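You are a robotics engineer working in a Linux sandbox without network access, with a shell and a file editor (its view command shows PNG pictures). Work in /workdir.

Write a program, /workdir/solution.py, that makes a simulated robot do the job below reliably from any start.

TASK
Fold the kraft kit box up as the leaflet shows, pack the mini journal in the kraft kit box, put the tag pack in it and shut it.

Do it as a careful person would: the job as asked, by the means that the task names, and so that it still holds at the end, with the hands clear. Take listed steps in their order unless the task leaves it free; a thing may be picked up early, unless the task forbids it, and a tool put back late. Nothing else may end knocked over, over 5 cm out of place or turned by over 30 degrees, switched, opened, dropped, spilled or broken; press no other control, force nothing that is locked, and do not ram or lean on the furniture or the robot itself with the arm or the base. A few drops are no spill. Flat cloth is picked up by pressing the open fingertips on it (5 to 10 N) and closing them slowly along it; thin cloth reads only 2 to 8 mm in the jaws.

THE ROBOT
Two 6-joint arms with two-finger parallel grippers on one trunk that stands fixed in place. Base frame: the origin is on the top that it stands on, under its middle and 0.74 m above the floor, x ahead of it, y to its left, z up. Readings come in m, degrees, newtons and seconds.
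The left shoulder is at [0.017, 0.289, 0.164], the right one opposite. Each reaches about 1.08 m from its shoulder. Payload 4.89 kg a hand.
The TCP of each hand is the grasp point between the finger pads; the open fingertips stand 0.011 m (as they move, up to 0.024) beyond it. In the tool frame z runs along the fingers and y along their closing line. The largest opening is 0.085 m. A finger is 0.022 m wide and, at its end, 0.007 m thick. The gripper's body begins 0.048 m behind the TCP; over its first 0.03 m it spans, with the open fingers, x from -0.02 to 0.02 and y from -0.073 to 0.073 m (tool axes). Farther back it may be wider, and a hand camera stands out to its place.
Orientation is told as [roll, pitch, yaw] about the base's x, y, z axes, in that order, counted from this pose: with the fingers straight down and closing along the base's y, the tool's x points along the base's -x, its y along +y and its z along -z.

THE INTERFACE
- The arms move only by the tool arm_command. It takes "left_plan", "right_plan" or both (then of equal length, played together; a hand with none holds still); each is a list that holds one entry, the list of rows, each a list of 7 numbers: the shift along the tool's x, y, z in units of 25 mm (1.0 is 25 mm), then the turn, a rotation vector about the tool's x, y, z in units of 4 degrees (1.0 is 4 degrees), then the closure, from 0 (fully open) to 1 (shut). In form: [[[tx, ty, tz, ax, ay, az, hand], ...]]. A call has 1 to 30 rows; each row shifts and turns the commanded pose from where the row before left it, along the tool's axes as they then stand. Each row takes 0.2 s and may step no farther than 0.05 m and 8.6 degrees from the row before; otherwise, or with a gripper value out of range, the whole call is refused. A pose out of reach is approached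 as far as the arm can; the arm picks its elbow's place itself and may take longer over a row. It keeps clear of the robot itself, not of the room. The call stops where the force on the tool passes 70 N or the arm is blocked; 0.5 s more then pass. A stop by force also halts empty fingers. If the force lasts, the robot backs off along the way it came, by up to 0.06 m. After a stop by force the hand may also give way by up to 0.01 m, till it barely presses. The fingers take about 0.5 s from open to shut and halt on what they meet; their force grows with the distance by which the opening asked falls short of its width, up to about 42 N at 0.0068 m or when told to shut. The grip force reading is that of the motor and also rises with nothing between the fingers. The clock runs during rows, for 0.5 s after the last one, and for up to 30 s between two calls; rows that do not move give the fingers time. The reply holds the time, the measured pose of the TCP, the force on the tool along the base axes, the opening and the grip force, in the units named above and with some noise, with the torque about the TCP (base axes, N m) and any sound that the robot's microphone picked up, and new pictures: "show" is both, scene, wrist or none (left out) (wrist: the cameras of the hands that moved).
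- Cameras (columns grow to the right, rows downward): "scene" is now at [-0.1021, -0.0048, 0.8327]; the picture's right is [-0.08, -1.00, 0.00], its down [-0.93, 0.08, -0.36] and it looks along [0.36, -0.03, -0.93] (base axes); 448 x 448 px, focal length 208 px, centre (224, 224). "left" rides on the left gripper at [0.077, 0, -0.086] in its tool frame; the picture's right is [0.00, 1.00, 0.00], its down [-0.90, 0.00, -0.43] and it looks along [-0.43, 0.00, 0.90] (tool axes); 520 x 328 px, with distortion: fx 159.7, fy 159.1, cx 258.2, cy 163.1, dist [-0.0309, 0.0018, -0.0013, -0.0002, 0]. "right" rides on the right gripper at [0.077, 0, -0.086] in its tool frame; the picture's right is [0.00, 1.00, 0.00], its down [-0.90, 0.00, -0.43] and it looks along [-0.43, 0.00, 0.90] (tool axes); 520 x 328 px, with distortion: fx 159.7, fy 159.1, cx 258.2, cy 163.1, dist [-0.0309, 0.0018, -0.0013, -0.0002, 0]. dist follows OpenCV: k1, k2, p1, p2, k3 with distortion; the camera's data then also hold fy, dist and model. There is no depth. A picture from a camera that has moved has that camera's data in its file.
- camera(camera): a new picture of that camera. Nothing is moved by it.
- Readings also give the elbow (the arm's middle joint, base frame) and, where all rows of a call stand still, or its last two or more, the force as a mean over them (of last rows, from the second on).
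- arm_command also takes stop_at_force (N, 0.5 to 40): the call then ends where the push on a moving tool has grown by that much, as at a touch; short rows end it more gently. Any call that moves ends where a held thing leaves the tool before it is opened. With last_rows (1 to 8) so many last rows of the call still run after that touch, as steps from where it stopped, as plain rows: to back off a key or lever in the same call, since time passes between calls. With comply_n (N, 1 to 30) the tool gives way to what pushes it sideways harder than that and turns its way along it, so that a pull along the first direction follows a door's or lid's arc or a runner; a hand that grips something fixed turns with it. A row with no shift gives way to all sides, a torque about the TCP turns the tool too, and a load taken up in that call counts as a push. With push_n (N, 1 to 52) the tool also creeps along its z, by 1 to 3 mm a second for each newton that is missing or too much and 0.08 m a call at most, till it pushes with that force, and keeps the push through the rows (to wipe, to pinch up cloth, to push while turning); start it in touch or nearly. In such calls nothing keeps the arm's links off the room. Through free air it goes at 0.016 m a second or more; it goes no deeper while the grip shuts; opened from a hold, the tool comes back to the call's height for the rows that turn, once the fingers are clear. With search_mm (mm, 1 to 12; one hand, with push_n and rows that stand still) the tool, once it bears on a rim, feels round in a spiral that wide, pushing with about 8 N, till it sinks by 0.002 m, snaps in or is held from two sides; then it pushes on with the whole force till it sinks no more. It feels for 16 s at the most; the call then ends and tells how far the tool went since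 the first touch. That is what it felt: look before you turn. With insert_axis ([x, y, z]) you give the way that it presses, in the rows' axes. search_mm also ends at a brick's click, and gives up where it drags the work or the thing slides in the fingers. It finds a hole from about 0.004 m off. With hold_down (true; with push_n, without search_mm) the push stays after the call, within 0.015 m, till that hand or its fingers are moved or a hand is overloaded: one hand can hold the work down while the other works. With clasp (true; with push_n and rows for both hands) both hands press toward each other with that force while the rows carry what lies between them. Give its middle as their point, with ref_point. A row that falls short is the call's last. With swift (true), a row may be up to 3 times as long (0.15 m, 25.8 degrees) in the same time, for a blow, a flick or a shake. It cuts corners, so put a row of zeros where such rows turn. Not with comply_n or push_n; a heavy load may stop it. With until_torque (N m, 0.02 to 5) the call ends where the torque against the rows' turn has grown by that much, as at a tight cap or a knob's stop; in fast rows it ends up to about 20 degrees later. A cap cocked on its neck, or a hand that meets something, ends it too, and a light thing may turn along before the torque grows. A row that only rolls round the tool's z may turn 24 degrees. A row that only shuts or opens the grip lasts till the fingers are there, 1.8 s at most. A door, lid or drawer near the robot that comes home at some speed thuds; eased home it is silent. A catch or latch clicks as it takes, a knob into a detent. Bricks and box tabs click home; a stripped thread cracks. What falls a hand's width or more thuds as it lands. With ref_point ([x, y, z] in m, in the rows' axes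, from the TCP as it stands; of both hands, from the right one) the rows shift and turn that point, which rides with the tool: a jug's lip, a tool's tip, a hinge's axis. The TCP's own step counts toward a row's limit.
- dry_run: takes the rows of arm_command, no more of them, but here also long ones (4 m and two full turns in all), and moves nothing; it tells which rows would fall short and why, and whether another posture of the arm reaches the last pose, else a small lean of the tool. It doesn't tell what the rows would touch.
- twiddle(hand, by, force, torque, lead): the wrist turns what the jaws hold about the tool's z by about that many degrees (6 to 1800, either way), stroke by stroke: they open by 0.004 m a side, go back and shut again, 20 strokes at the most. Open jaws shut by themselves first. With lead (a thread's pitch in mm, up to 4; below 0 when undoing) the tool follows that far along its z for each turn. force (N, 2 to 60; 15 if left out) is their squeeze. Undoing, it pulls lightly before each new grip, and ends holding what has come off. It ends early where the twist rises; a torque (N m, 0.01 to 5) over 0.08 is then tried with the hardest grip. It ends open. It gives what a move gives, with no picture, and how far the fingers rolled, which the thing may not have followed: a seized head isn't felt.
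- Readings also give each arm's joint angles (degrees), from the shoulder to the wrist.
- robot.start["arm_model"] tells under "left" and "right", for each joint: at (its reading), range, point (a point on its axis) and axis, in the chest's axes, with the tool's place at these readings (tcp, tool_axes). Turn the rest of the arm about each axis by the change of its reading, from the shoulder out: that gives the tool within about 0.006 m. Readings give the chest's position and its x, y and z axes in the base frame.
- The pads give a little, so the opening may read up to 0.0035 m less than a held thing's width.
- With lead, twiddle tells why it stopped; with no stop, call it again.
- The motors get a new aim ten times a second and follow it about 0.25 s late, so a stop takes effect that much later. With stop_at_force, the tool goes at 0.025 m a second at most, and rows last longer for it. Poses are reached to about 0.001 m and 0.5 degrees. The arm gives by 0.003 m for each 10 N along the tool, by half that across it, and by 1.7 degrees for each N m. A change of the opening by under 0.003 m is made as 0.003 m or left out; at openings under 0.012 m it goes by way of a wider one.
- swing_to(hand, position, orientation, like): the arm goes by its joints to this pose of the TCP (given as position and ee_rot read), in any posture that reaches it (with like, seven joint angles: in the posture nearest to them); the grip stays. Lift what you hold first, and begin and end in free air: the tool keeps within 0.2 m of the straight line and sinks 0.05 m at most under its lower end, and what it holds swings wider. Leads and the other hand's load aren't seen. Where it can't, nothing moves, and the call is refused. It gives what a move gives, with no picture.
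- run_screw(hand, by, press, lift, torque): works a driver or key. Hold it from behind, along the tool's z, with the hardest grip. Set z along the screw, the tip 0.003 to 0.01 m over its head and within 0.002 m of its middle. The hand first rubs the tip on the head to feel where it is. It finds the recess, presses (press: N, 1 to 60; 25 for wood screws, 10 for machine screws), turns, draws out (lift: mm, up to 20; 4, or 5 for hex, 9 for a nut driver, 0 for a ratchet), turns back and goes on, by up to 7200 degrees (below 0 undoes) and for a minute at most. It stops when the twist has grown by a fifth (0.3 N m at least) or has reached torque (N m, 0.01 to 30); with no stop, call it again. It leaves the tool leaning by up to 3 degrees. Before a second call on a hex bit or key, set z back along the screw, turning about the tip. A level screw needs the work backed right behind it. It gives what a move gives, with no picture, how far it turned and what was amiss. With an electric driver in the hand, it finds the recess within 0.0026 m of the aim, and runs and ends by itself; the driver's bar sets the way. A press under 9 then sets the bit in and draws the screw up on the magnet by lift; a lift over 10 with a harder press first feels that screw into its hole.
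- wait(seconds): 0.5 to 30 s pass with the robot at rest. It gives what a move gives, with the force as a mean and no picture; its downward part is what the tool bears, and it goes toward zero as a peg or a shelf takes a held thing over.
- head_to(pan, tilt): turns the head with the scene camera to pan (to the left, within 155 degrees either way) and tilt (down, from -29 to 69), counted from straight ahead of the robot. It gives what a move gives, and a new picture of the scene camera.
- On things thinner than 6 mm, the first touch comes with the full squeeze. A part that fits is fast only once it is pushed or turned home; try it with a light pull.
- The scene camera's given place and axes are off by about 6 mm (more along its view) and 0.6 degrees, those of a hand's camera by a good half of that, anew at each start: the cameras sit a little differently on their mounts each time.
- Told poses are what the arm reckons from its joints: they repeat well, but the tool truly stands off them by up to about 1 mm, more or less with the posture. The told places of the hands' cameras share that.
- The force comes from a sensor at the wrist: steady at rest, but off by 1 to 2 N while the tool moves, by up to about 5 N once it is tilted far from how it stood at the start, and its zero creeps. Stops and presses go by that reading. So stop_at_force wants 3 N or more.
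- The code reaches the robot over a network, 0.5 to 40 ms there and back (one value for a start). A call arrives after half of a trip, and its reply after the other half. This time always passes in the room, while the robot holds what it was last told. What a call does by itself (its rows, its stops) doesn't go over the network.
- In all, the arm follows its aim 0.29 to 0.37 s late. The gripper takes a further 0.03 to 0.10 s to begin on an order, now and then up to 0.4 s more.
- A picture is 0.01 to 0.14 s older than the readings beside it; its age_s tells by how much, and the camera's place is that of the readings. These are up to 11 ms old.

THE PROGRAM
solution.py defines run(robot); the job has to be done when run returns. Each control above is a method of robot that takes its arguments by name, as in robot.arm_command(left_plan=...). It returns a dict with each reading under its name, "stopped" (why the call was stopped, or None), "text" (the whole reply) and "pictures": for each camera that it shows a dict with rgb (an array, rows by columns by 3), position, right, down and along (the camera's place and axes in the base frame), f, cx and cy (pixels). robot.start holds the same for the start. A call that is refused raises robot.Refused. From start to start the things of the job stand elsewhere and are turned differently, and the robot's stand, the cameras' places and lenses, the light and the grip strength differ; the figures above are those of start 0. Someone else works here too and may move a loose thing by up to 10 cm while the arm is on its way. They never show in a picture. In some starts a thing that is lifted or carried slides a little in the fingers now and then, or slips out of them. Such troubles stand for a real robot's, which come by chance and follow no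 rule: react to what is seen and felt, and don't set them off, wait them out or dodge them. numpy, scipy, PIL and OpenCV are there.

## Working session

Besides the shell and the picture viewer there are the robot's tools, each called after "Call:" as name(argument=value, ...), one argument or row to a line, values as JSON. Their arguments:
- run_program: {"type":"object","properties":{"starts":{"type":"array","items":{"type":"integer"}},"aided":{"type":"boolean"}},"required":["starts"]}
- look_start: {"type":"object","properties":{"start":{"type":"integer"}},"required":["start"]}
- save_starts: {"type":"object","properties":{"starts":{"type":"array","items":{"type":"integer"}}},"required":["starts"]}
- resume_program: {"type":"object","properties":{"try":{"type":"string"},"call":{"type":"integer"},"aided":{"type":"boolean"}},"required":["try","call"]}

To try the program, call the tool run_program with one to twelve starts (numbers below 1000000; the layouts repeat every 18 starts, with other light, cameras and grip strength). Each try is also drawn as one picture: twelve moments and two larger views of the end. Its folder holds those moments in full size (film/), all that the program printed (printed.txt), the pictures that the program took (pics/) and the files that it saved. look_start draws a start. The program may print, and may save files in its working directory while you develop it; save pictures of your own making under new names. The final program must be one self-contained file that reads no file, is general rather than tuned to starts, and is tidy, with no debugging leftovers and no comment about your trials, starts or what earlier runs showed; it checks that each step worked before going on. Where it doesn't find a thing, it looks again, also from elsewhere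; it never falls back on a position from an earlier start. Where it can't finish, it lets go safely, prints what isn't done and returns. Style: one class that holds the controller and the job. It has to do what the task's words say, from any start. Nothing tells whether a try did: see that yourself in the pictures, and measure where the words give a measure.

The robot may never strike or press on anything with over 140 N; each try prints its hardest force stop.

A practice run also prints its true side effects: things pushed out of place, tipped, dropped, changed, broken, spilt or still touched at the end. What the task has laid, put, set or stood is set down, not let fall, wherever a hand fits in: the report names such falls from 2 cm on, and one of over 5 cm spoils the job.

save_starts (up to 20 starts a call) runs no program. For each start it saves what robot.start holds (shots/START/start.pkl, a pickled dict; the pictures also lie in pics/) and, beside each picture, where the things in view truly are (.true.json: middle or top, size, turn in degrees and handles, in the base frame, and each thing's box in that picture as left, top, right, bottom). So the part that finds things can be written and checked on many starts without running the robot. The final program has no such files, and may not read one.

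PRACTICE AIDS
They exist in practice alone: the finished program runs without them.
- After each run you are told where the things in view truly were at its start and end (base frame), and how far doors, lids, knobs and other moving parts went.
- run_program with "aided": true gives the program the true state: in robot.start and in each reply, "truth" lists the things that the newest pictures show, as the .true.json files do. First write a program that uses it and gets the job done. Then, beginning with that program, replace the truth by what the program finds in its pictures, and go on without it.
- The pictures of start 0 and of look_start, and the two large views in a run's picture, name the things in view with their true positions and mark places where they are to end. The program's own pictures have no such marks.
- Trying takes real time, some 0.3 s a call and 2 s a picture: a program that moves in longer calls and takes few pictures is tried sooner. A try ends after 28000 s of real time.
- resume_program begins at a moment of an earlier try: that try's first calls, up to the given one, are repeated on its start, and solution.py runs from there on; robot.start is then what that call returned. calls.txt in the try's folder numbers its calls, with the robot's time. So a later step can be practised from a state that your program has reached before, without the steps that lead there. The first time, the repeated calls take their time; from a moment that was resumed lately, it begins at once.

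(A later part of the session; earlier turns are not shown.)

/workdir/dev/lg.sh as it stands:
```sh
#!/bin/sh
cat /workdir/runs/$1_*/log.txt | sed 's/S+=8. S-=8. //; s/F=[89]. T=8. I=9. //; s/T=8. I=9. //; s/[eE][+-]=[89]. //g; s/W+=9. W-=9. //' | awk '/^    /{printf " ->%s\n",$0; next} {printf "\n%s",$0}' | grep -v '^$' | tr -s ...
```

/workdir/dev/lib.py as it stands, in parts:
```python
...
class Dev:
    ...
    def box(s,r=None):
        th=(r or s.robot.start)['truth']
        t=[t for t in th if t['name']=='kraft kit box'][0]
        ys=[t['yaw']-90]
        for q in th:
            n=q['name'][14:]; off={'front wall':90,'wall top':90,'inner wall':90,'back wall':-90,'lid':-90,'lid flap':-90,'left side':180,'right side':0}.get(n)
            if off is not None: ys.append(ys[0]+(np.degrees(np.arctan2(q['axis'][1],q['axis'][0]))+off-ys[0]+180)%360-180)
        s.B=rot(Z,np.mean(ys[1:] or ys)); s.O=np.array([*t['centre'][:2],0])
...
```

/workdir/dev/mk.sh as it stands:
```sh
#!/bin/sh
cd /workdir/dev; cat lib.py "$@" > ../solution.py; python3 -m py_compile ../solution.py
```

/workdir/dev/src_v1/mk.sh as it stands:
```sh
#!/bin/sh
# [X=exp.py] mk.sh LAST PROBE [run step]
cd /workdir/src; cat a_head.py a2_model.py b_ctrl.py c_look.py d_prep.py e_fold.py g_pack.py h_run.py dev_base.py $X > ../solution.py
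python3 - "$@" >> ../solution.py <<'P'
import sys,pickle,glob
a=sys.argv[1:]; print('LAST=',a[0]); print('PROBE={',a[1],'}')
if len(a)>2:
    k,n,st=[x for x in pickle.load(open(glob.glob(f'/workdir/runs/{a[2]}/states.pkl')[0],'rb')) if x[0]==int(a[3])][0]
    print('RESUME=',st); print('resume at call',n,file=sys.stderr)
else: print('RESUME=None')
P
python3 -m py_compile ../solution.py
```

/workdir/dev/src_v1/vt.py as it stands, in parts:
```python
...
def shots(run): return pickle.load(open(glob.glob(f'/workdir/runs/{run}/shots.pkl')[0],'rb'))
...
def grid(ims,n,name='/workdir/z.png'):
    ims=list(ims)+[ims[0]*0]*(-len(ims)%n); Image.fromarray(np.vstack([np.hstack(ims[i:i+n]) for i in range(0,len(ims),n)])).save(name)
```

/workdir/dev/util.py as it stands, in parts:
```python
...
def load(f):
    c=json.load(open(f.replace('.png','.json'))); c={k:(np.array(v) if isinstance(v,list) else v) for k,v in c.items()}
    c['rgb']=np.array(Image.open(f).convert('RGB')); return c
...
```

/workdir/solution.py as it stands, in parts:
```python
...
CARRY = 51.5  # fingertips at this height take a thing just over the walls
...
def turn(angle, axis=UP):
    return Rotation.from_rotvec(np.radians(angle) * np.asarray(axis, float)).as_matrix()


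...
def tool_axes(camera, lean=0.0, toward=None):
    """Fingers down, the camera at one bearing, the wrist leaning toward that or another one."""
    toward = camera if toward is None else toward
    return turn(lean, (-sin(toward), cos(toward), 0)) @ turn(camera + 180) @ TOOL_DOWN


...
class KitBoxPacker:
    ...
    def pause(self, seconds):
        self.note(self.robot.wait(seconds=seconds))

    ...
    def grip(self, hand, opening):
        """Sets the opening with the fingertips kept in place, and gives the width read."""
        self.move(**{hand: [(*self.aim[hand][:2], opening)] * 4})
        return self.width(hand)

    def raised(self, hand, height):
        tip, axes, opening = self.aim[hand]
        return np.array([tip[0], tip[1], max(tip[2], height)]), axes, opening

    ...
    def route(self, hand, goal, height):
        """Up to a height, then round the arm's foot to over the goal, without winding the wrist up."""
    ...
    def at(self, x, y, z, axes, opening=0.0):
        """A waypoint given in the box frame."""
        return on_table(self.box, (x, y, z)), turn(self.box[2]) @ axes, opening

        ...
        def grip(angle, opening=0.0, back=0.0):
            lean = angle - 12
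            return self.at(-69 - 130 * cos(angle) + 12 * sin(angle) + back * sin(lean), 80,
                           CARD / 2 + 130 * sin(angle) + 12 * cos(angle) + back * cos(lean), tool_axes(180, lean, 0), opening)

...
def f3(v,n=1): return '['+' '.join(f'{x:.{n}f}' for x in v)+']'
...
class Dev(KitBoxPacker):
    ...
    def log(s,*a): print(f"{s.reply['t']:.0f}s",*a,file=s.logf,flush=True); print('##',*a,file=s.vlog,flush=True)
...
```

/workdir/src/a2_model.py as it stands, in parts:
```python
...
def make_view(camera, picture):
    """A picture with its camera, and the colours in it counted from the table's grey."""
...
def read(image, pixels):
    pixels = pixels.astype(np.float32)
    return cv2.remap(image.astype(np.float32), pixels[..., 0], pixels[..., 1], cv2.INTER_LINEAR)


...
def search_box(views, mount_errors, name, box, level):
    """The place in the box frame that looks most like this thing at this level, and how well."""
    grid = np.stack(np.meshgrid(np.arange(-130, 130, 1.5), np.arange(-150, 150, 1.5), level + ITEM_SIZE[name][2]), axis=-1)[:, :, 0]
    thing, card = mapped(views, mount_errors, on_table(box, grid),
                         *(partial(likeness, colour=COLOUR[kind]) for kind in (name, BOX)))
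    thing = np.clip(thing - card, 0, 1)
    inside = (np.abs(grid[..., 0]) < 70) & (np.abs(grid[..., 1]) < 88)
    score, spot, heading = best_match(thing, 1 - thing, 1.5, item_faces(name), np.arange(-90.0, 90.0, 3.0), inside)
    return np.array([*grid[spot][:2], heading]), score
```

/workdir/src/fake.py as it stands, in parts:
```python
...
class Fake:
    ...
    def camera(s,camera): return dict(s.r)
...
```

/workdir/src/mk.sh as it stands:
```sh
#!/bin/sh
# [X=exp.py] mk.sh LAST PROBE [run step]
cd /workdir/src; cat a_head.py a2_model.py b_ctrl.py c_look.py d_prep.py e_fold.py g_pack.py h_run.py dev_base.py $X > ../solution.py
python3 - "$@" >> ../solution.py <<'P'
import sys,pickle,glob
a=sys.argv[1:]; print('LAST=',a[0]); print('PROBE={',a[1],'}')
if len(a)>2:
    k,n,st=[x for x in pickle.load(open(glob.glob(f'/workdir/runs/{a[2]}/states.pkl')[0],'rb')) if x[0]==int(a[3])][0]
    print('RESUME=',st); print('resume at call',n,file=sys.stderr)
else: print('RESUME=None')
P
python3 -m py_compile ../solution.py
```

Call:
run_program(
  starts=[100,107,97,101,102,104],
  aided=true,
)

```text
start 100: the program ran to its end; ended at 698 s after 321 calls; force stops 0; side effects: none; picture: runs/062_start100/film.png
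truly, at the start (base frame, m): kraft kit box middle [0.211, -0.062, 0.002], turned 70.0 degrees; mini journal middle [0.134, -0.233, 0.009], turned 125.0 degrees; kraft kit box inside top [0.209, -0.061, 0.003], turned 70.0 degrees; tag pack middle [0.138, 0.195, 0.008], turned -136.0 degrees; kraft kit box right front ear middle [0.331, 0.008, 0.002], turned to 0.0 degrees (shut 90.0, open 0.0); kraft kit box inner wall middle [0.337, -0.107, 0.002], turned to 0.0 degrees (shut 90.0, open 0.0); kraft kit box wall top middle [0.316, -0.099, 0.002], turned to -0.0 degrees (shut 90.0, open 0.0); kraft kit box front wall middle [0.294, -0.092, 0.002], turned to -0.0 degrees (shut 90.0, open 0.0); kraft kit box right side middle [0.247, 0.038, 0.002], turned to 0.0 degrees (shut 90.0, open 0.0)
truly, at the end (base frame, m): kraft kit box inside top [0.286, -0.054, 0.003], turned 58.0 degrees; kraft kit box left lid wing middle [0.24, -0.121, 0.025], turned to 95.5 degrees (shut 90.0, open 0.0); kraft kit box right lid wing middle [0.326, 0.016, 0.025], turned to 91.2 degrees (shut 90.0, open 0.0); kraft kit box left side middle [0.241, -0.129, 0.021], turned to 89.1 degrees (shut 90.0, open 0.0); kraft kit box right side middle [0.333, 0.018, 0.021], turned to 89.6 degrees (shut 90.0, open 0.0); kraft kit box lid middle [0.281, -0.052, 0.039], turned to 93.9 degrees (shut 90.0, open 0.0); kraft kit box wall top middle [0.343, -0.09, 0.041], turned to 90.1 degrees (shut 90.0, open 0.0); kraft kit box inner wall middle [0.34, -0.088, 0.021], turned to 88.9 degrees (shut 90.0, open 0.0); kraft kit box back wall middle [0.228, -0.018, 0.021], turned to 87.1 degrees (shut 90.0, open 0.0); kraft kit box front wall middle [0.346, -0.092, 0.021], turned to 89.2 degrees (shut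 90.0, open 0.0)
truly, parts that move: kraft kit box right front ear turns from 90 (shut) to 0 (open) degrees: 0 at the start, -52.3 to 145.4 on the way, 89.5 at the end; kraft kit box inner wall turns from 90 (shut) to 0 (open) degrees: 0 at the start, 0 to 108.3 on the way, 88.9 at the end; kraft kit box wall top turns from 90 (shut) to 0 (open) degrees: -0 at the start, -0.1 to 98.6 on the way, 90.1 at the end; kraft kit box front wall turns from 90 (shut) to 0 (open) degrees: -0 at the start, -0 to 90.7 on the way, 89.2 at the end; kraft kit box right side turns from 90 (shut) to 0 (open) degrees: 0 at the start, 0 to 152.5 on the way, 89.6 at the end; kraft kit box left front ear turns from 90 (shut) to 0 (open) degrees: 0 at the start, -46.3 to 147.1 on the way, 89.5 at the end; kraft kit box left side turns from 90 (shut) to 0 (open) degrees: 0 at the start, 0 to 150.8 on the way, 89.1 at the end; kraft kit box right back ear turns from 90 (shut) to 0 (open) degrees: 0 at the start, -52.3 to 153.1 on the way, 89.3 at the end

start 107: the program ran to its end; ended at 710 s after 330 calls; force stops 0; side effects: none; picture: runs/062_start107/film.png
truly, at the start (base frame, m): kraft kit box middle [0.216, 0.104, 0.002], turned 97.0 degrees; mini journal middle [0.204, -0.131, 0.009], turned -179.0 degrees; kraft kit box inside top [0.215, 0.104, 0.003], turned 97.0 degrees; tag pack middle [0.238, 0.294, 0.008], turned -111.0 degrees; pink t-shirt middle [0.212, 0.775, 0.023], its own corners (two of the hem, then the upper outer ends) [[0.157, 0.823, 0.035], [0.308, 0.825, 0.002], [0.226, 0.679, 0.001], [0.138, 0.806, 0.027]], the middle of its top edge [0.146, 0.82, 0.002], 25% lying open; kraft kit box left front ear middle [0.318, 0.009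, 0.002], turned to 0.0 degrees (shut 90.0, open 0.0); kraft kit box inner wall middle [0.35, 0.119, 0.002], turned to 0.0 degrees (shut 90.0, open 0.0); kraft kit box wall top middle [0.327, 0.117, 0.002], turned to -0.0 degrees (shut 90.0, open 0.0); kraft kit box front wall middle [0.305, 0.114, 0.002], turned to -0.0 degrees (shut 90.0, open 0.0); kraft kit box left side middle [0.229, -0.001, 0.002], turned to 0.0 degrees (shut 90.0, open 0.0); kraft kit box right front ear middle [0.294, 0.22, 0.002], turned to 0.0 degrees (shut 90.0, open 0.0)
truly, at the end (base frame, m): kraft kit box inside top [0.283, -0.057, 0.003], turned 58.0 degrees; kraft kit box left lid wing middle [0.238, -0.124, 0.025], turned to 95.3 degrees (shut 90.0, open 0.0); kraft kit box right lid wing middle [0.324, 0.014, 0.025], turned to 90.9 degrees (shut 90.0, open 0.0); kraft kit box left side middle [0.239, -0.131, 0.021], turned to 89.3 degrees (shut 90.0, open 0.0); kraft kit box right side middle [0.33, 0.016, 0.021], turned to 89.2 degrees (shut 90.0, open 0.0); kraft kit box lid middle [0.279, -0.054, 0.039], turned to 94.1 degrees (shut 90.0, open 0.0); kraft kit box wall top middle [0.341, -0.093, 0.041], turned to 85.7 degrees (shut 90.0, open 0.0); kraft kit box inner wall middle [0.337, -0.091, 0.022], turned to 93.3 degrees (shut 90.0, open 0.0); kraft kit box back wall middle [0.225, -0.021, 0.021], turned to 86.9 degrees (shut 90.0, open 0.0); kraft kit box front wall middle [0.343, -0.094, 0.021], turned to 89.2 degrees (shut 90.0, open 0.0); kit box leaflet middle [-0.161, 0.011, 0.133], turned 89.0 degrees
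truly, parts that move: kraft kit box left front ear turns from 90 (shut) to 0 (open) degrees: 0 at the start, -54 to 146.3 on the way, 89.5 at the end; kraft kit box inner wall turns from 90 (shut) to 0 (open) degrees: 0 at the start, -0.2 to 107.7 on the way, 93.3 at the end; kraft kit box wall top turns from 90 (shut) to 0 (open) degrees: -0 at the start, -0.1 to 98.5 on the way, 85.7 at the end; kraft kit box front wall turns from 90 (shut) to 0 (open) degrees: -0 at the start, -0 to 90.8 on the way, 89.2 at the end; kraft kit box left side turns from 90 (shut) to 0 (open) degrees: 0 at the start, 0 to 153 on the way, 89.3 at the end; kraft kit box right front ear turns from 90 (shut) to 0 (open) degrees: 0 at the start, -47.1 to 148.2 on the way, 89.5 at the end; kraft kit box right side turns from 90 (shut) to 0 (open) degrees: 0 at the start, 0 to 151.1 on the way, 89.2 at the end; kraft kit box back wall turns from 90 (shut) to 0 (open) degrees: -0 at the start, -0.4 to 90.7 on the way, 86.9 at the end

start 97: the program ran to its end; ended at 723 s after 334 calls; force stops 0; side effects: none; picture: runs/062_start97/film.png
truly, at the start (base frame, m): kraft kit box middle [0.22, 0.011, 0.002], turned 118.0 degrees; mini journal middle [0.211, -0.243, 0.009], turned 47.0 degrees; kraft kit box inside top [0.218, 0.01, 0.003], turned 118.0 degrees; tag pack middle [0.138, 0.236, 0.008], turned 101.0 degrees; kraft kit box inner wall middle [0.338, 0.073, 0.002], turned to 0.0 degrees (shut 90.0, open 0.0); kraft kit box wall top middle [0.319, 0.063, 0.002], turned to -0.0 degrees (shut 90.0, open 0.0); kraft kit box front wall middle [0.298, 0.052, 0.002], turned to -0.0 degrees (shut 90.0, open 0.0); kraft kit box right front ear middle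 [0.25, 0.147, 0.002], turned to 0.0 degrees (shut 90.0, open 0.0); kraft kit box left front ear middle [0.349, -0.041, 0.002], turned to 0.0 degrees (shut 90.0, open 0.0)
truly, at the end (base frame, m): kraft kit box inside top [0.285, -0.055, 0.003], turned 58.0 degrees; kraft kit box left lid wing middle [0.24, -0.122, 0.025], turned to 95.6 degrees (shut 90.0, open 0.0); kraft kit box right lid wing middle [0.327, 0.016, 0.025], turned to 90.8 degrees (shut 90.0, open 0.0); kraft kit box left side middle [0.24, -0.129, 0.021], turned to 89.1 degrees (shut 90.0, open 0.0); kraft kit box right side middle [0.333, 0.018, 0.021], turned to 89.1 degrees (shut 90.0, open 0.0); kraft kit box lid middle [0.281, -0.052, 0.039], turned to 93.5 degrees (shut 90.0, open 0.0); kraft kit box wall top middle [0.343, -0.091, 0.041], turned to 85.7 degrees (shut 90.0, open 0.0); kraft kit box inner wall middle [0.339, -0.089, 0.022], turned to 93.2 degrees (shut 90.0, open 0.0); kraft kit box back wall middle [0.228, -0.019, 0.021], turned to 87.4 degrees (shut 90.0, open 0.0); kraft kit box front wall middle [0.345, -0.093, 0.021], turned to 89.2 degrees (shut 90.0, open 0.0)
truly, parts that move: kraft kit box inner wall turns from 90 (shut) to 0 (open) degrees: 0 at the start, -0.2 to 108.9 on the way, 93.2 at the end; kraft kit box wall top turns from 90 (shut) to 0 (open) degrees: -0 at the start, -0.2 to 98.6 on the way, 85.7 at the end; kraft kit box front wall turns from 90 (shut) to 0 (open) degrees: -0 at the start, -0 to 90.7 on the way, 89.2 at the end; kraft kit box right front ear turns from 90 (shut) to 0 (open) degrees: 0 at the start, -46.8 to 146.5 on the way, 89.5 at the end; kraft kit box left front ear turns from 90 (shut) to 0 (open) degrees: 0 at the start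, -49.6 to 147.1 on the way, 89.5 at the end; kraft kit box left back ear turns from 90 (shut) to 0 (open) degrees: 0 at the start, -49.6 to 150.9 on the way, 89.3 at the end; kraft kit box left side turns from 90 (shut) to 0 (open) degrees: 0 at the start, 0 to 151.7 on the way, 89.1 at the end; kraft kit box right side turns from 90 (shut) to 0 (open) degrees: 0 at the start, 0 to 151 on the way, 89.1 at the end

start 101: the program ran to its end; ended at 675 s after 321 calls; force stops 0; side effects: none; picture: runs/062_start101/film.png
truly, at the start (base frame, m): kraft kit box middle [0.159, -0.093, 0.002], turned 89.0 degrees; mini journal middle [0.2, -0.277, 0.009], turned 4.0 degrees; kraft kit box inside top [0.157, -0.093, 0.003], turned 89.0 degrees; tag pack middle [0.154, 0.208, 0.008], turned 146.0 degrees; kraft kit box inner wall middle [0.293, -0.096, 0.002], turned to 0.0 degrees (shut 90.0, open 0.0); kraft kit box wall top middle [0.27, -0.095, 0.002], turned to -0.0 degrees (shut 90.0, open 0.0); kraft kit box right front ear middle [0.251, 0.011, 0.002], turned to 0.0 degrees (shut 90.0, open 0.0); kraft kit box front wall middle [0.248, -0.095, 0.002], turned to -0.0 degrees (shut 90.0, open 0.0); kraft kit box left front ear middle [0.246, -0.201, 0.002], turned to 0.0 degrees (shut 90.0, open 0.0); kraft kit box right side middle [0.161, 0.014, 0.002], turned to 0.0 degrees (shut 90.0, open 0.0)
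truly, at the end (base frame, m): kraft kit box inside top [0.285, -0.055, 0.003], turned 58.0 degrees; kraft kit box left lid wing middle [0.24, -0.122, 0.025], turned to 95.5 degrees (shut 90.0, open 0.0); kraft kit box right lid wing middle [0.326, 0.016, 0.025], turned to 89.8 degrees (shut 90.0, open 0.0); kraft kit box left side middle [0.24, -0.129, 0.021], turned to 89.1 degrees (shut 90.0, open 0.0); kraft kit box right side middle [0.333, 0.018, 0.021], turned to 89.1 degrees (shut 90.0, open 0.0); kraft kit box lid middle [0.281, -0.052, 0.04], turned to 93.5 degrees (shut 90.0, open 0.0); kraft kit box wall top middle [0.342, -0.091, 0.041], turned to 82.5 degrees (shut 90.0, open 0.0); kraft kit box inner wall middle [0.339, -0.089, 0.022], turned to 96.3 degrees (shut 90.0, open 0.0); kraft kit box back wall middle [0.227, -0.018, 0.021], turned to 87.3 degrees (shut 90.0, open 0.0); kraft kit box front wall middle [0.345, -0.093, 0.021], turned to 89.3 degrees (shut 90.0, open 0.0)
truly, parts that move: kraft kit box inner wall turns from 90 (shut) to 0 (open) degrees: 0 at the start, -0.1 to 110.6 on the way, 96.3 at the end; kraft kit box wall top turns from 90 (shut) to 0 (open) degrees: -0 at the start, -0 to 98.6 on the way, 82.5 at the end; kraft kit box right front ear turns from 90 (shut) to 0 (open) degrees: 0 at the start, -47.2 to 146.6 on the way, 89.5 at the end; kraft kit box front wall turns from 90 (shut) to 0 (open) degrees: -0 at the start, -0 to 90.7 on the way, 89.3 at the end; kraft kit box left front ear turns from 90 (shut) to 0 (open) degrees: 0 at the start, -53.6 to 148.1 on the way, 89.5 at the end; kraft kit box right side turns from 90 (shut) to 0 (open) degrees: 0 at the start, 0 to 151.1 on the way, 89.1 at the end; kraft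 kit box left side turns from 90 (shut) to 0 (open) degrees: 0 at the start, 0 to 152.8 on the way, 89.1 at the end; kraft kit box left back ear turns from 90 (shut) to 0 (open) degrees: 0 at the start, -53.5 to 147.8 on the way, 89.3 at the end

start 102: the program ran to its end; ended at 735 s after 335 calls; force stops 0; side effects: none; picture: runs/062_start102/film.png
truly, at the start (base frame, m): kraft kit box middle [0.22, 0.061, 0.002], turned 54.0 degrees; mini journal middle [0.111, -0.19, 0.009], turned 143.0 degrees; kraft kit box inside top [0.218, 0.062, 0.003], turned 54.0 degrees; tag pack middle [0.21, 0.351, 0.008], turned -75.0 degrees; pink t-shirt middle [0.162, 0.775, 0.023], its own corners (two of the hem, then the upper outer ends) [[0.107, 0.823, 0.035], [0.258, 0.825, 0.002], [0.176, 0.679, 0.001], [0.088, 0.806, 0.027]], the middle of its top edge [0.096, 0.82, 0.002], 25% lying open; kraft kit box inner wall middle [0.329, -0.017, 0.002], turned to 0.0 degrees (shut 90.0, open 0.0); kraft kit box right front ear middle [0.354, 0.095, 0.002], turned to -0.0 degrees (shut 90.0, open 0.0); kraft kit box wall top middle [0.31, -0.004, 0.002], turned to -0.0 degrees (shut 90.0, open 0.0); kraft kit box front wall middle [0.292, 0.01, 0.002], turned to -0.0 degrees (shut 90.0, open 0.0); kraft kit box right side middle [0.281, 0.148, 0.002], turned to 0.0 degrees (shut 90.0, open 0.0); kraft kit box left front ear middle [0.231, -0.077, 0.002], turned to 0.0 degrees (shut 90.0, open 0.0)
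truly, at the end (base frame, m): kraft kit box inside top [0.285, -0.054, 0.003], turned 58.0 degrees; kraft kit box left lid wing middle [0.24, -0.121, 0.025], turned to 94.8 degrees (shut 90.0, open 0.0); kraft kit box right lid wing middle [0.326, 0.017, 0.025], turned to 92.2 degrees (shut 90.0, open 0.0); kraft kit box left side middle [0.241, -0.129, 0.021], turned to 89.1 degrees (shut 90.0, open 0.0); kraft kit box right side middle [0.333, 0.019, 0.021], turned to 89.1 degrees (shut 90.0, open 0.0); kraft kit box lid middle [0.281, -0.051, 0.04], turned to 93.9 degrees (shut 90.0, open 0.0); kraft kit box wall top middle [0.343, -0.09, 0.041], turned to 86.2 degrees (shut 90.0, open 0.0); kraft kit box inner wall middle [0.34, -0.088, 0.022], turned to 92.7 degrees (shut 90.0, open 0.0); kraft kit box back wall middle [0.227, -0.018, 0.021], turned to 86.8 degrees (shut 90.0, open 0.0); kraft kit box front wall middle [0.346, -0.091, 0.021], turned to 89.2 degrees (shut 90.0, open 0.0)
truly, parts that move: kraft kit box inner wall turns from 90 (shut) to 0 (open) degrees: 0 at the start, 0 to 106.5 on the way, 92.7 at the end; kraft kit box right front ear turns from 90 (shut) to 0 (open) degrees: -0 at the start, -41.3 to 147.4 on the way, 89.5 at the end; kraft kit box wall top turns from 90 (shut) to 0 (open) degrees: -0 at the start, -0 to 98.5 on the way, 86.2 at the end; kraft kit box front wall turns from 90 (shut) to 0 (open) degrees: -0 at the start, -0 to 90.7 on the way, 89.2 at the end; kraft kit box right side turns from 90 (shut) to 0 (open) degrees: 0 at the start, 0 to 149.6 on the way, 89.1 at the end; kraft kit box left front ear turns from 90 (shut) to 0 (open) degrees: 0 at the start, -49.6 to 147.4 on the way, 89.5 at the end; kraft kit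 box right back ear turns from 90 (shut) to 0 (open) degrees: 0 at the start, -41.3 to 154.5 on the way, 89.2 at the end; kraft kit box back wall turns from 90 (shut) to 0 (open) degrees: -0 at the start, -0.5 to 90.7 on the way, 86.8 at the end
Trying to put the tag pack in: stopped in row 8 (left hand): the held thing left the tool; the commanded pose is now the measured one.

start 104: the program ran to its end; ended at 727 s after 329 calls; force stops 0; side effects: none; picture: runs/062_start104/film.png
truly, at the start (base frame, m): kraft kit box middle [0.177, 0.122, 0.002], turned 69.0 degrees; mini journal middle [0.155, -0.162, 0.009], turned -60.0 degrees; kraft kit box inside top [0.175, 0.122, 0.003], turned 69.0 degrees; tag pack middle [0.179, 0.311, 0.008], turned -112.0 degrees; pink t-shirt middle [0.162, 0.775, 0.023], its own corners (two of the hem, then the upper outer ends) [[0.107, 0.823, 0.035], [0.258, 0.825, 0.002], [0.176, 0.679, 0.001], [0.088, 0.806, 0.027]], the middle of its top edge [0.096, 0.82, 0.002], 25% lying open; kraft kit box inner wall middle [0.302, 0.074, 0.002], turned to 0.0 degrees (shut 90.0, open 0.0); kraft kit box wall top middle [0.281, 0.082, 0.002], turned to -0.0 degrees (shut 90.0, open 0.0); kraft kit box front wall middle [0.26, 0.09, 0.002], turned to -0.0 degrees (shut 90.0, open 0.0); kraft kit box left front ear middle [0.223, -0.009, 0.002], turned to 0.0 degrees (shut 90.0, open 0.0); kraft kit box right front ear middle [0.298, 0.189, 0.002], turned to 0.0 degrees (shut 90.0, open 0.0); kraft kit box left side middle [0.139, 0.022, 0.002], turned to 0.0 degrees (shut 90.0, open 0.0); kraft kit box right side middle [0.215, 0.221, 0.002], turned to 0.0 degrees (shut 90.0, open 0.0)
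truly, at the end (base frame, m): kraft kit box inside top [0.286, -0.055, 0.003], turned 58.0 degrees; kraft kit box left lid wing middle [0.24, -0.121, 0.025], turned to 95.5 degrees (shut 90.0, open 0.0); kraft kit box right lid wing middle [0.327, 0.016, 0.025], turned to 91.1 degrees (shut 90.0, open 0.0); kraft kit box left side middle [0.241, -0.129, 0.021], turned to 89.6 degrees (shut 90.0, open 0.0); kraft kit box right side middle [0.334, 0.017, 0.021], turned to 89.6 degrees (shut 90.0, open 0.0); kraft kit box lid middle [0.281, -0.052, 0.039], turned to 94.3 degrees (shut 90.0, open 0.0); kraft kit box wall top middle [0.343, -0.091, 0.04], turned to 91.5 degrees (shut 90.0, open 0.0); kraft kit box inner wall middle [0.34, -0.089, 0.021], turned to 87.4 degrees (shut 90.0, open 0.0); kraft kit box back wall middle [0.228, -0.018, 0.021], turned to 86.8 degrees (shut 90.0, open 0.0); kraft kit box front wall middle [0.346, -0.093, 0.021], turned to 89.2 degrees (shut 90.0, open 0.0)
truly, parts that move: kraft kit box inner wall turns from 90 (shut) to 0 (open) degrees: 0 at the start, 0 to 104.1 on the way, 87.4 at the end; kraft kit box wall top turns from 90 (shut) to 0 (open) degrees: -0 at the start, -0.1 to 98.6 on the way, 91.5 at the end; kraft kit box front wall turns from 90 (shut) to 0 (open) degrees: -0 at the start, -0 to 90.7 on the way, 89.2 at the end; kraft kit box left front ear turns from 90 (shut) to 0 (open) degrees: 0 at the start, -49.9 to 147.6 on the way, 89.5 at the end; kraft kit box right front ear turns from 90 (shut) to 0 (open) degrees: 0 at the start, -42.2 to 146.9 on the way, 89.5 at the end; kraft kit box left side turns from 90 (shut) to 0 (open) degrees: 0 at the start, 0 to 151.8 on the way, 89.6 at the end; kraft kit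 box right side turns from 90 (shut) to 0 (open) degrees: 0 at the start, 0 to 149.8 on the way, 89.6 at the end; kraft kit box back wall turns from 90 (shut) to 0 (open) degrees: -0 at the start, -0.4 to 90.7 on the way, 86.8 at the end
```

```bash
cd /workdir; sh lg.sh 062 | cut -c1-1100
```

```text
== 062_start100
 [0] min[131 -230 35] tag[133 193 -46]err[-5 -2 0] fb 0.58 [207 -58 -20] err[-5.0 2.5 0.1] min[297 -278 -2] tag[294 279 -7]err[1 6 0] fb 0.38 [208 19 -34] err[-5.8 -0.0 0.9] cal[-0.7 0.3 0.3] [1] S-88 E--22 e--22 [2] S+88 E+-25 e+-25 [3] S-80 E-85 [4] S+80 E+84 [5] S+89 S-88 [6] F52 T57 I15 [7] click2 mv[4 5 -6] F89 T92 I87 [8] e-87 [9] e+89 [10] W-96 [11] W+96 [12] W+90 [13] min[300 -276 -2] inbox@48 [-1 -33 0] 0.73 true[-3 -33 59 0] B40 P56 inbox@3 [-6 -34 0] 0.70 true[-5 -33 12 -1] [14] tag[293 273 -6] inbox@48 [-1 38 0] 0.83 true[-2 38 58 0] inbox@3 [-6 38 0] 0.83 true[-5 38 11 0] [15] B87 L94 P86 [16]
  DONE S+90 S-89 E+90 E-90 F89 T90 I89 e+89 e-89 B87 L94 W+91 W-96 P86
== 062_start101
 [0] min[199 -275 -87] tag[152 207 56] fb 0.72 [156 -92 -2] err[-2.6 0.6 -0.5] min[303 -277 79] tag[305 279 -89] fb 0.61 [210 18 -35] err[-1.1 -0.8 -0.6] cal[-0.4 0.6 -0.5] [1] S-89 E--26 e--26 [2] S+88 E+-22 e+-22 [3] S-81 E-86 [4] S+80 E+85 [5] S+88 S-89 [6] F52 T57 I15 [7] click2 F89 T88 I90 [8] e-86 [9] e+90 [10] W-96 [11] W+95 [12] T84 I95 W+90 [13] min[304 -276 80] inbox@48 [-1 -33 0] 0.70 true[-3 -33 59 0] B40 P56 inbox@3 [-6 -33 0] 0.70 true[-5 -32 12 0] [14] tag[306 277 -89] inbox@48 [-2 39 0] 0.83 true[-1 39 56 0]
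  !! carry_in 600s |L [-4.1 38.0 7.2] w50.0 stopped in row 7 (left hand): the force on the tool changed by as much as was asked; the commanded pose now lies on the row's line, as far along as the tool got
  inbox@3 [-2 39 0] 0.82 true[-2 38 11 0] [15] B87 L94 P86 [16]
  DONE S+89 S-89 E+90 E-90 F89 T82 I96 e+89 e-89 B87 L94 W+90 W-96 P86
== 062_start102
 [0] min[106 -189 53]err[-5 1 -0] tag[206 353 14] fb 0.77 [215 64 -36] err[-5.9 -0.9 -0.1] min[309 -282 4] tag[311 275 9] fb 0.79 [210 20 -35] err[-4.8 -0.9 -0.1] cal[-0.4 0.5 0.0] [1] S-88 E--24 e--24 [2] S+87 E+-18 e+-18 [3] S-80 E-85 [4] S+79 E+85 [5] S+87 S-88 [6] F52 T57 I14 [7] click2 F89 T91 I88 [8] e-87 [9] e+90 [10] W-96 [11] W+96 [12] T88 I91 W+90 [13] min[308 -278 5] inbox@48 [-2 -33 0] 0.73 true[-3 -34 58 1] B40 P56 inbox@3 [-6 -33 0] 0.71 true[-4 -32 12 0] [14] tag[309 272 9]
  !! carry_in 614s |L [-102.0 246.2 52.3] w43.9 stopped in row 8 (left hand): the held thing left the tool; the commanded pose is now the measured one
 
  FAIL RuntimeError('stopped in row 8 (left hand): the held thing left the tool; the commanded pose is now the measured one')
  tag[319 240 6] inbox@48 [-2 39 0] 0.82 true[-3 38 59 0] inbox@3 [-4 39 0] 0.83 true[-4 39 11 0] [15] B87 L94 P85 [16]
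  DONE S+89 S-89 E+90 E-90 F89 T86 I93 e+89 e-89 B87 L94 W+92 W-95 P85
== 062_start104
 [0] min[151 -163 30] tag[172 313 -22]err[-7 2 -0] fb 0.73 [171 121 -21] err[-5.1 -3.4 -0.1] min[309 -280 -10] tag[343 313 -4]err[1 6 -0] tag[306 274 -12] fb 0.59 [208 17 -35] err[-4.3 -4.5 -0.2] cal[-1.2 -0.2 -0.1] [1] S-88 E--24 e--24 [2] S+87 E+-19 e+-19 [3] S-80 E-86 [4] S+79 E+85 [5] S+87 S-88 [6] F52 T57 I15 [7] click2 F89 T95 I84 [8] e-87 [9] e+89 [10] W-96 [11] W+95 [12] W+90 [13] min[308 -276 -10] inbox@48 [-2 -34 0] 0.70 true[-3 -34 58 0] B40 P56 inbox@3 [-4 -33 0] 0.69 true[-4 -33 12 0] [14] tag[305 269 -12] inbox@48 [-2 38 0] 0.80 true[-3 38 59 -1] inbox@3 [-4 38 0] 0.82 true[-3 38 11 -1] [15] T92 I87 B87 L94 P85 [16]
  DONE S+90 S-90 E+90 E-90 F89 T92 I87 e+89 e-89 B87 L94 W+91 W-96 P85
== 062_start107
 [0] min[207 -129 -89] tag[235 298 -20] fb 0.85 [216 105 7] err[0.4 0.8 0.7] min[301 -273 59] tag[311 304 -10] fb 0.83 [211 22 -35] err[0.4 1.2 0.4] cal[0.4 1.2 -0.1] [1] S-89 E--27 e--27 [2] S+88 E+-22 e+-22 [3] S-81 E-85 [4] S+79 E+86 [5] S+88 S-89 [6] F52 T57 I17 [7] click2 mv[6 4 -5] F89 T87 I92 [8] e-86 [9] e+89 [10] W-96 [11] W+96 [12] W+90 [13] min[303 -274 59] inbox@48 [-2 -32 0] 0.74 true[-5 -33 59 0] B40 P56 inbox@3 [-4 -33 0] 0.72 true[-4 -33 12 0] [14] tag[309 302 -11] inbox@48 [-4 40 0] 0.83 true[-4 39 57 0] inbox@3 [-2 40 0] 0.72 true[-3 38 11 0] [15] B87 L94 P85 [16]
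  DONE S+89 S-89 E+90 E-90 F89 T86 I93 e+89 e-89 B87 L94 W+91 W-95 P85
== 062_start97
 [0] min[210 -245 -44] tag[139 239 11] fb 0.57 [219 14 28] err[0.7 2.6 -0.3] min[305 -272 -62] tag[226 218 12] tag[304 273 31] fb 0.66 [208 24 -35] err[-2.3 2.6 -0.3] cal[-0.4 0.5 -0.3] [1] S-88 E--24 e--24 [2] S+88 E+-22 e+-22 [3] S-80 E-85 [4] S+79 E+85 [5] S+88 S-88 [6] F52 T56 I17 [7] click2 mv[5 5 -6] F89 T87 I92 [8] e-88 [9] e+89 [10] W-96 [11] W+96 [12] W+90 [13] min[306 -272 -62] inbox@48 [0 -32 -3] 0.70 true[-1 -32 59 0] B40 P56 inbox@3 [-6 -33 0] 0.68 true[-6 -32 12 0] [14] tag[300 274 31] inbox@48 [-2 39 0] 0.81 true[-2 38 59 0]
  !! carry_in 645s |L [-3.6 38.1 6.1] w49.9 stopped in row 7 (left hand): the force on the tool changed by as much as was asked; the commanded pose now lies on the row's line, as far along as the tool got
  inbox@3 [-2 39 0] 0.83 true[-3 38 11 0] [15] B87 L94 P86 [16]
  DONE S+89 S-89 E+90 E-90 F89 T86 I93 e+89 e-89 B87 L94 W+91 W-96 P86
```

```bash
cd /workdir/src; cat > x4.py <<'E'

DROPS={}
class Dev(Dev):
    def move(s,*a,**k):
        name=next((f for f in [sys._getframe(1).f_locals.get('name')] if f in DROPS),None)
        if s.load and name and sys._getframe(1).f_code.co_name=='carry_in':
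            x,y,yaw=DROPS.pop(name); hand=s.load[0]; sq=s.aim[hand][2]
            super().move(speed=90.0,**{hand:s.route(hand,s.at(x,y,CARRY,tool_axes(180+yaw),sq),CARRY)})
            keep,s.load=s.load,None
            s.grip(hand,sq+14); s.pause(1); super().move(**{hand:[s.raised(hand,75)]}); s.grip(hand,sq); s.load=keep
            s.robot.camera(camera=hand); t=s.tr[name]
            s.log('dropped',f3(turn(-s.box[2])@(np.array(t['centre'])*1000-[*s.box[:2],0]),0))
            raise RuntimeError('test drop')
        return super().move(*a,**k)
E
X=x4.py sh mk.sh 14 "" 062_start102 13; echo "DROPS={'mini journal':(50,-85,20),'tag pack':(-35,88,-15)}" >> ../solution.py
```

```text
resume at call 243
```

Call:
resume_program(
  try="062_start102",
  call=243,
  aided=true,
)

```text
start 102: the program ran to its end; ended at 679 s after 96 calls; force stops 0; side effects: none; picture: runs/063_start102/film.png
truly, at the start (base frame, m): kraft kit box middle [0.22, 0.061, 0.002], turned 54.0 degrees; mini journal middle [0.111, -0.19, 0.009], turned 143.0 degrees; kraft kit box inside top [0.218, 0.062, 0.003], turned 54.0 degrees; tag pack middle [0.21, 0.351, 0.008], turned -75.0 degrees; pink t-shirt middle [0.162, 0.775, 0.023], its own corners (two of the hem, then the upper outer ends) [[0.107, 0.823, 0.035], [0.258, 0.825, 0.002], [0.176, 0.679, 0.001], [0.088, 0.806, 0.027]], the middle of its top edge [0.096, 0.82, 0.002], 25% lying open; kraft kit box inner wall middle [0.329, -0.017, 0.002], turned to 0.0 degrees (shut 90.0, open 0.0); kraft kit box right front ear middle [0.354, 0.095, 0.002], turned to -0.0 degrees (shut 90.0, open 0.0); kraft kit box wall top middle [0.31, -0.004, 0.002], turned to -0.0 degrees (shut 90.0, open 0.0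); kraft kit box front wall middle [0.292, 0.01, 0.002], turned to -0.0 degrees (shut 90.0, open 0.0); kraft kit box right side middle [0.281, 0.148, 0.002], turned to 0.0 degrees (shut 90.0, open 0.0); kraft kit box left front ear middle [0.231, -0.077, 0.002], turned to 0.0 degrees (shut 90.0, open 0.0)
truly, at the end (base frame, m): kraft kit box middle [0.285, -0.056, 0.002], turned 58.0 degrees; mini journal middle [0.281, -0.152, 0.051], turned 78.0 degrees; kraft kit box inside top [0.283, -0.055, 0.003], turned 58.0 degrees; tag pack middle [0.309, 0.272, 0.008], turned -81.0 degrees; kraft kit box right lid wing middle [0.21, 0.089, 0.081], turned to 90.0 degrees (shut 90.0, open 0.0); kraft kit box lid flap middle [0.121, 0.048, 0.125], turned to 55.9 degrees (shut 90.0, open 0.0); kraft kit box wall top middle [0.341, -0.091, 0.041], turned to 87.8 degrees (shut 90.0, open 0.0); kraft kit box inner wall middle [0.338, -0.089, 0.022], turned to 91.2 degrees (shut 90.0, open 0.0); kraft kit box lid middle [0.16, 0.023, 0.069], turned to 0.5 degrees (shut 90.0, open 0.0); kraft kit box left lid wing middle [0.123, -0.049, 0.081], turned to 95.5 degrees (shut 90.0, open 0.0); kraft kit box left side middle [0.239, -0.129, 0.021], turned to 89.0 degrees (shut 90.0, open 0.0); kraft kit box right side middle [0.331, 0.018, 0.021], turned to 88.9 degrees (shut 90.0, open 0.0); kraft kit box right back ear middle [0.264, 0.034, 0.021], turned to 89.6 degrees (shut 90.0, open 0.0); kraft kit box left back ear middle [0.194, -0.074, 0.021], turned to 86.6 degrees (shut 90.0, open 0.0); kraft kit box back wall middle [0.214, -0.011, 0.014], turned to 40.2 degrees (shut 90.0, open 0.0)
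truly, parts that move: kraft kit box inner wall turns from 90 (shut) to 0 (open) degrees: 0 at the start, 0 to 106.5 on the way, 91.2 at the end; kraft kit box right front ear turns from 90 (shut) to 0 (open) degrees: -0 at the start, -41.3 to 147.4 on the way, 89.5 at the end; kraft kit box wall top turns from 90 (shut) to 0 (open) degrees: -0 at the start, -0 to 98.5 on the way, 87.8 at the end; kraft kit box front wall turns from 90 (shut) to 0 (open) degrees: -0 at the start, -0 to 90.7 on the way, 89.2 at the end; kraft kit box right side turns from 90 (shut) to 0 (open) degrees: 0 at the start, 0 to 149.6 on the way, 88.9 at the end; kraft kit box left front ear turns from 90 (shut) to 0 (open) degrees: 0 at the start, -49.6 to 147.4 on the way, 89.5 at the end; kraft kit box right back ear turns from 90 (shut) to 0 (open) degrees: 0 at the start, -41.3 to 154.5 on the way, 89.6 at the end; kraft kit box back wall turns from 90 (shut) to 0 (open) degrees: -0 at the start, -0.5 to 84.4 on the way, 40.2 at the end
Trying to pack the mini journal: test drop.
Trying to pack the mini journal: the mini journal is not to be seen.
Trying to pack the mini journal: the mini journal is not to be seen.
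Trying to pack the mini journal: the mini journal is not to be seen.
```

```bash
cd /workdir; cat runs/063*/log.txt | cut -c1-230
```

```text
547s [13] call 0 pack the mini journal
550s  look 0.81 moved [0 0 0] err[-2.1 1.2 -0.2] S+89 S-89 E+90 E-90 F89 T88 I91 e+90 e-87 W+90 W-96
555s   mini journal [308 -278 5] err [1 2 -0]
578s dropped [50 -85 51]
578s FAIL RuntimeError('test drop')
587s  look 0.66 moved [-0 -0 -0] err[-2.2 0.5 -0.4] B40 P56
587s   inbox@3 [70 -87 48] 0.40 true[50 -84 51 20]
591s   mini journal False
599s   mini journal False
604s   mini journal False
609s   mini journal False
609s FAIL RuntimeError('the mini journal is not to be seen')
619s  look 0.66 moved [0 -0 -0] err[-2.0 0.5 -0.4] 
619s   inbox@3 [48 -87 -51] 0.42 true[50 -84 51 20]
624s   mini journal False
632s   mini journal False
637s   mini journal False
642s   mini journal False
642s FAIL RuntimeError('the mini journal is not to be seen')
652s  look 0.66 moved [-0 -0 -0] err[-2.0 0.4 -0.4] 
652s   inbox@3 [35 -87 87] 0.43 true[50 -84 51 20]
656s   mini journal False
664s   mini journal False
670s   mini journal False
674s   mini journal False
674s FAIL RuntimeError('the mini journal is not to be seen')
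679s GAVE UP
```

```bash
cd /workdir/src; cat vt.py | head -30; python3 - <<'E'
import pickle,numpy as np
from PIL import Image
sh=pickle.load(open('/workdir/runs/063_start102/shots.pkl','rb'))
print([(s['tag'],round(s['t'])) for s in sh])
s=sh[2]
im=np.hstack([p['rgb'] for c,p in s['pics']]); Image.fromarray(im).resize((1560,492)).save('/workdir/z.png')
E
```

```text
import pickle,numpy as np,cv2,sys,glob
from PIL import Image
sys.path[:0]=['/workdir','/workdir/src']
def shots(run): return pickle.load(open(glob.glob(f'/workdir/runs/{run}/shots.pkl')[0],'rb'))
def rz(a): a=np.radians(a); return np.array([[np.cos(a),-np.sin(a),0],[np.sin(a),np.cos(a),0],[0,0,1]])
def proj(c,P):
    d=np.asarray(P)/1000-c['position']; z=d@c['along']; x=d@c['right']/z; y=d@c['down']/z
    if 'dist' in c:
        k1,k2,p1,p2,k3=c['dist']; r2=x*x+y*y; s=1+k1*r2+k2*r2*r2+k3*r2**3
        x,y=x*s+2*p1*x*y+p2*(r2+2*x*x),y*s+p1*(r2+2*y*y)+2*p2*x*y
    u=np.stack([c['cx']+c['f']*x,c['cy']+c.get('fy',c['f'])*y],-1); u[z<0.005]=-1e4
    return u
def rect(c,box,xr,yr,res,z=3):
    X,Y=np.meshgrid(np.arange(*xr,res),np.arange(yr[1],yr[0],-res))
    u=proj(c,np.stack([X,Y,0*X+z],-1)@rz(box[2]).T+(box[0],box[1],0)).astype(np.float32)
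    return cv2.remap(c['rgb'],u[...,0],u[...,1],cv2.INTER_CUBIC)
def tbox(tr):
    now={t['name']:t for t in tr}; t=now['kraft kit box']; ys=[t['yaw']-90]
    for q in tr:
        off={'front wall':90,'wall top':90,'inner wall':90,'back wall':-90,'lid':-90,'lid flap':-90,'left side':180,'right side':0}.get(q['name'][14:])
        if off is not None and 'axis' in q: ys.append(ys[0]+(np.degrees(np.arctan2(q['axis'][1],q['axis'][0]))+off-ys[0]+180)%360-180)
    return np.array([t['centre'][0]*1000,t['centre'][1]*1000,np.mean(ys[1:] or ys)])
def grid(ims,n,name='/workdir/z.png'):
    ims=list(ims)+[ims[0]*0]*(-len(ims)%n); Image.fromarray(np.vstack([np.hstack(ims[i:i+n]) for i in range(0,len(ims),n)])).save(name)
[('look_at_box', 550), ('find_item', 555), ('look_at_box', 587), ('find_item', 591), ('overviews', 599), ('overviews', 604), ('overviews', 609), ('look_at_box', 619), ('find_item', 624), ('overviews', 632), ('overviews', 637), ('overviews', 642), ('look_at_box', 652), ('find_item', 656), ('overviews', 664), ('overviews', 670), ('overviews', 674)]
```

View /workdir/z.png

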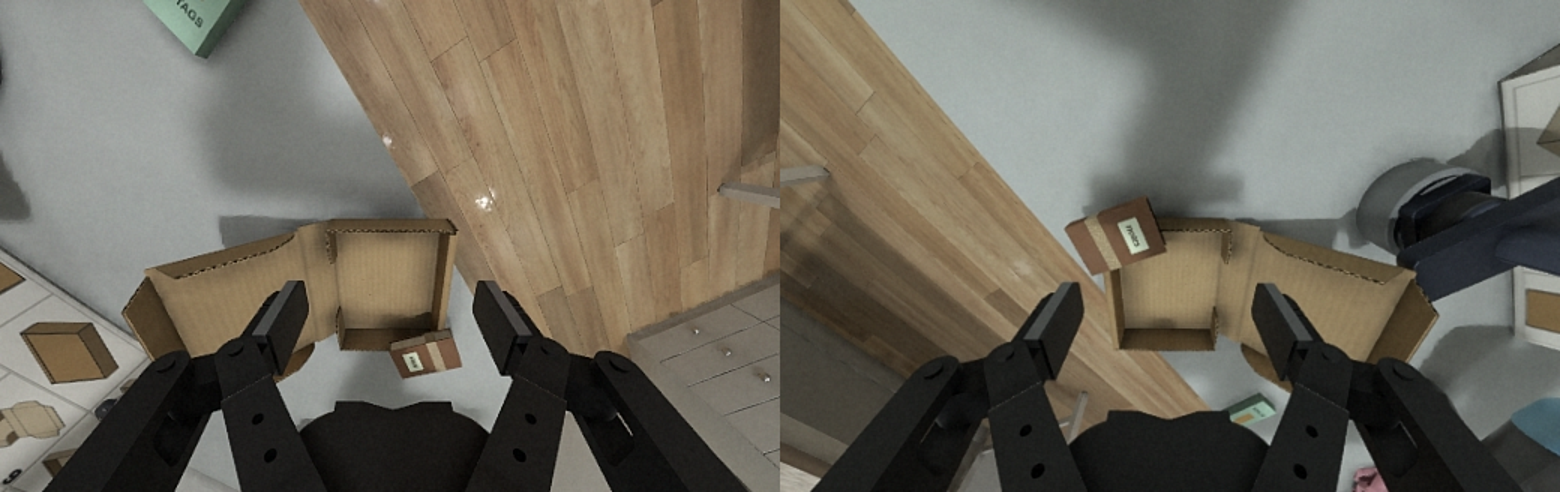

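```bash
cd /workdir/src; python3 - <<'E'
s=open('a2_model.py').read()
s=s.replace("np.meshgrid(np.arange(-130, 130, 1.5), np.arange(-150, 150, 1.5), level","np.meshgrid(np.arange(-150, 150, 1.5), np.arange(-195, 195, 1.5), level")
s=s.replace("inside = (np.abs(grid[..., 0]) < 70) & (np.abs(grid[..., 1]) < 88)","near = (np.abs(grid[..., 0]) < 88) & (np.abs(grid[..., 1]) < 135)").replace("np.arange(-90.0, 90.0, 3.0), inside)","np.arange(-90.0, 90.0, 3.0), near)")
open('a2_model.py','w').write(s)
E
cat a_head.py a2_model.py > /tmp/m.py; cat > v11.py <<'E'
import sys,glob,pickle,time; sys.path.insert(0,'/tmp')
from m import *
for run in sys.argv[1:]:
  for d in sorted(glob.glob(f'/workdir/runs/{run}*')):
    sh=[s for s in pickle.load(open(d+'/shots.pkl','rb')) if s['tag']=='look_at_box' and s['step'] in(13,14)]
    out=d[-9:]
    for s in sh[:5]:
        name='mini journal' if s['step']==13 else 'tag pack'
        views=[make_view(*p) for p in s['pics']]; t=time.time()
        r=[search_box(views,s['mount'],name,s['box'],l) for l in(3,16,29,42)]
        b=max(r,key=lambda x:x[1])
        out+=f" | {name[0]} "+' '.join(f'{x[1]*100:.0f}' for x in r)+(f' @{b[0].round().astype(int)}' if b[1]>.3 else '')
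    print(out,f'{time.time()-t:.1f}s',flush=True)
E
python3 v11.py 063 062 057 053
```

```text
_start102 | m 19 26 30 29 | m 48 48 56 68 @[ 48 -86  21] | m 48 48 56 67 @[ 50 -84  21] | m 47 48 55 67 @[ 48 -84  21] 1.6s
_start100 | m 23 26 31 31 @[  87 -134  -63] | m 70 55 37 29 @[ -6 -34   0] | t 4 3 0 8 | t 83 58 53 43 @[-6 38  0] 1.7s
_start101 | m 33 33 33 35 @[  87 -124  -57] | m 70 61 44 36 @[ -6 -33   0] | t 3 1 1 16 | t 82 59 52 42 @[-2 39  0] 1.5s
_start102 | m 19 24 28 28 | m 71 55 38 29 @[ -4 -33   0] | t 4 2 0 8 | t 3 2 11 28 | t 83 58 52 43 @[-4 39  0] 1.8s
_start104 | m 28 31 34 35 @[  87 -105    0] | m 69 56 39 29 @[ -4 -33   0] | t 5 3 0 9 | t 82 59 53 43 @[-4 38  0] 1.8s
_start107 | m 29 33 35 33 @[  87 -128    0] | m 72 56 39 29 @[ -3 -33   0] | t 0 0 0 0 | t 72 52 41 36 @[-2 40  0] 1.7s
2_start97 | m 34 32 35 31 @[  87 -134   51] | m 68 52 34 27 @[ -6 -33   0] | t 5 3 0 11 | t 83 60 51 39 @[-3 39  0] 1.8s
7_start13 | m 4 4 5 4 | m 70 55 36 27 @[ -3 -33   0] | t 41 43 44 43 @[  87 -134  -87] | t 82 67 54 42 @[ 0 39  0] 1.7s
57_start6 | m 30 31 32 34 @[  87 -134  -45] | m 70 57 39 30 @[ -4 -33   0] | t 2 1 0 13 | t 82 59 53 44 @[-6 38  0] 1.7s
57_start8 | m 35 33 37 33 @[  87 -134   51] | m 72 55 36 29 @[ -4 -34   0] | t 2 1 1 16 | t 83 58 53 44 @[-8 39  0] 1.6s
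57_start9 | m 21 26 32 30 @[  87 -134  -45] | m 62 47 48 43 @[  86 -126   48] | m 72 57 40 29 @[ -4 -34   0] | t 4 2 0 7 | t 83 59 54 43 @[-4 39  0] 1.6s
53_start0 | m 29 34 35 34 @[  87 -128    0] | m 71 55 37 28 @[ -3 -34   0] | t 2 1 0 11 | t 77 53 48 41 @[-6 38  0] 1.8s
53_start1 1.9s
53_start3 | m 28 31 34 32 @[  87 -134  -60] | m 70 60 41 32 @[ -6 -33   0] | t 3 1 1 13 | t 82 57 51 42 @[-3 39  0] 1.8s
53_start4 | m 38 38 38 37 @[  87 -134  -63] | m 69 56 37 29 @[ -6 -34   0] | t 2 1 1 15 | t 82 58 53 44 @[-4 38  0] 1.8s
```

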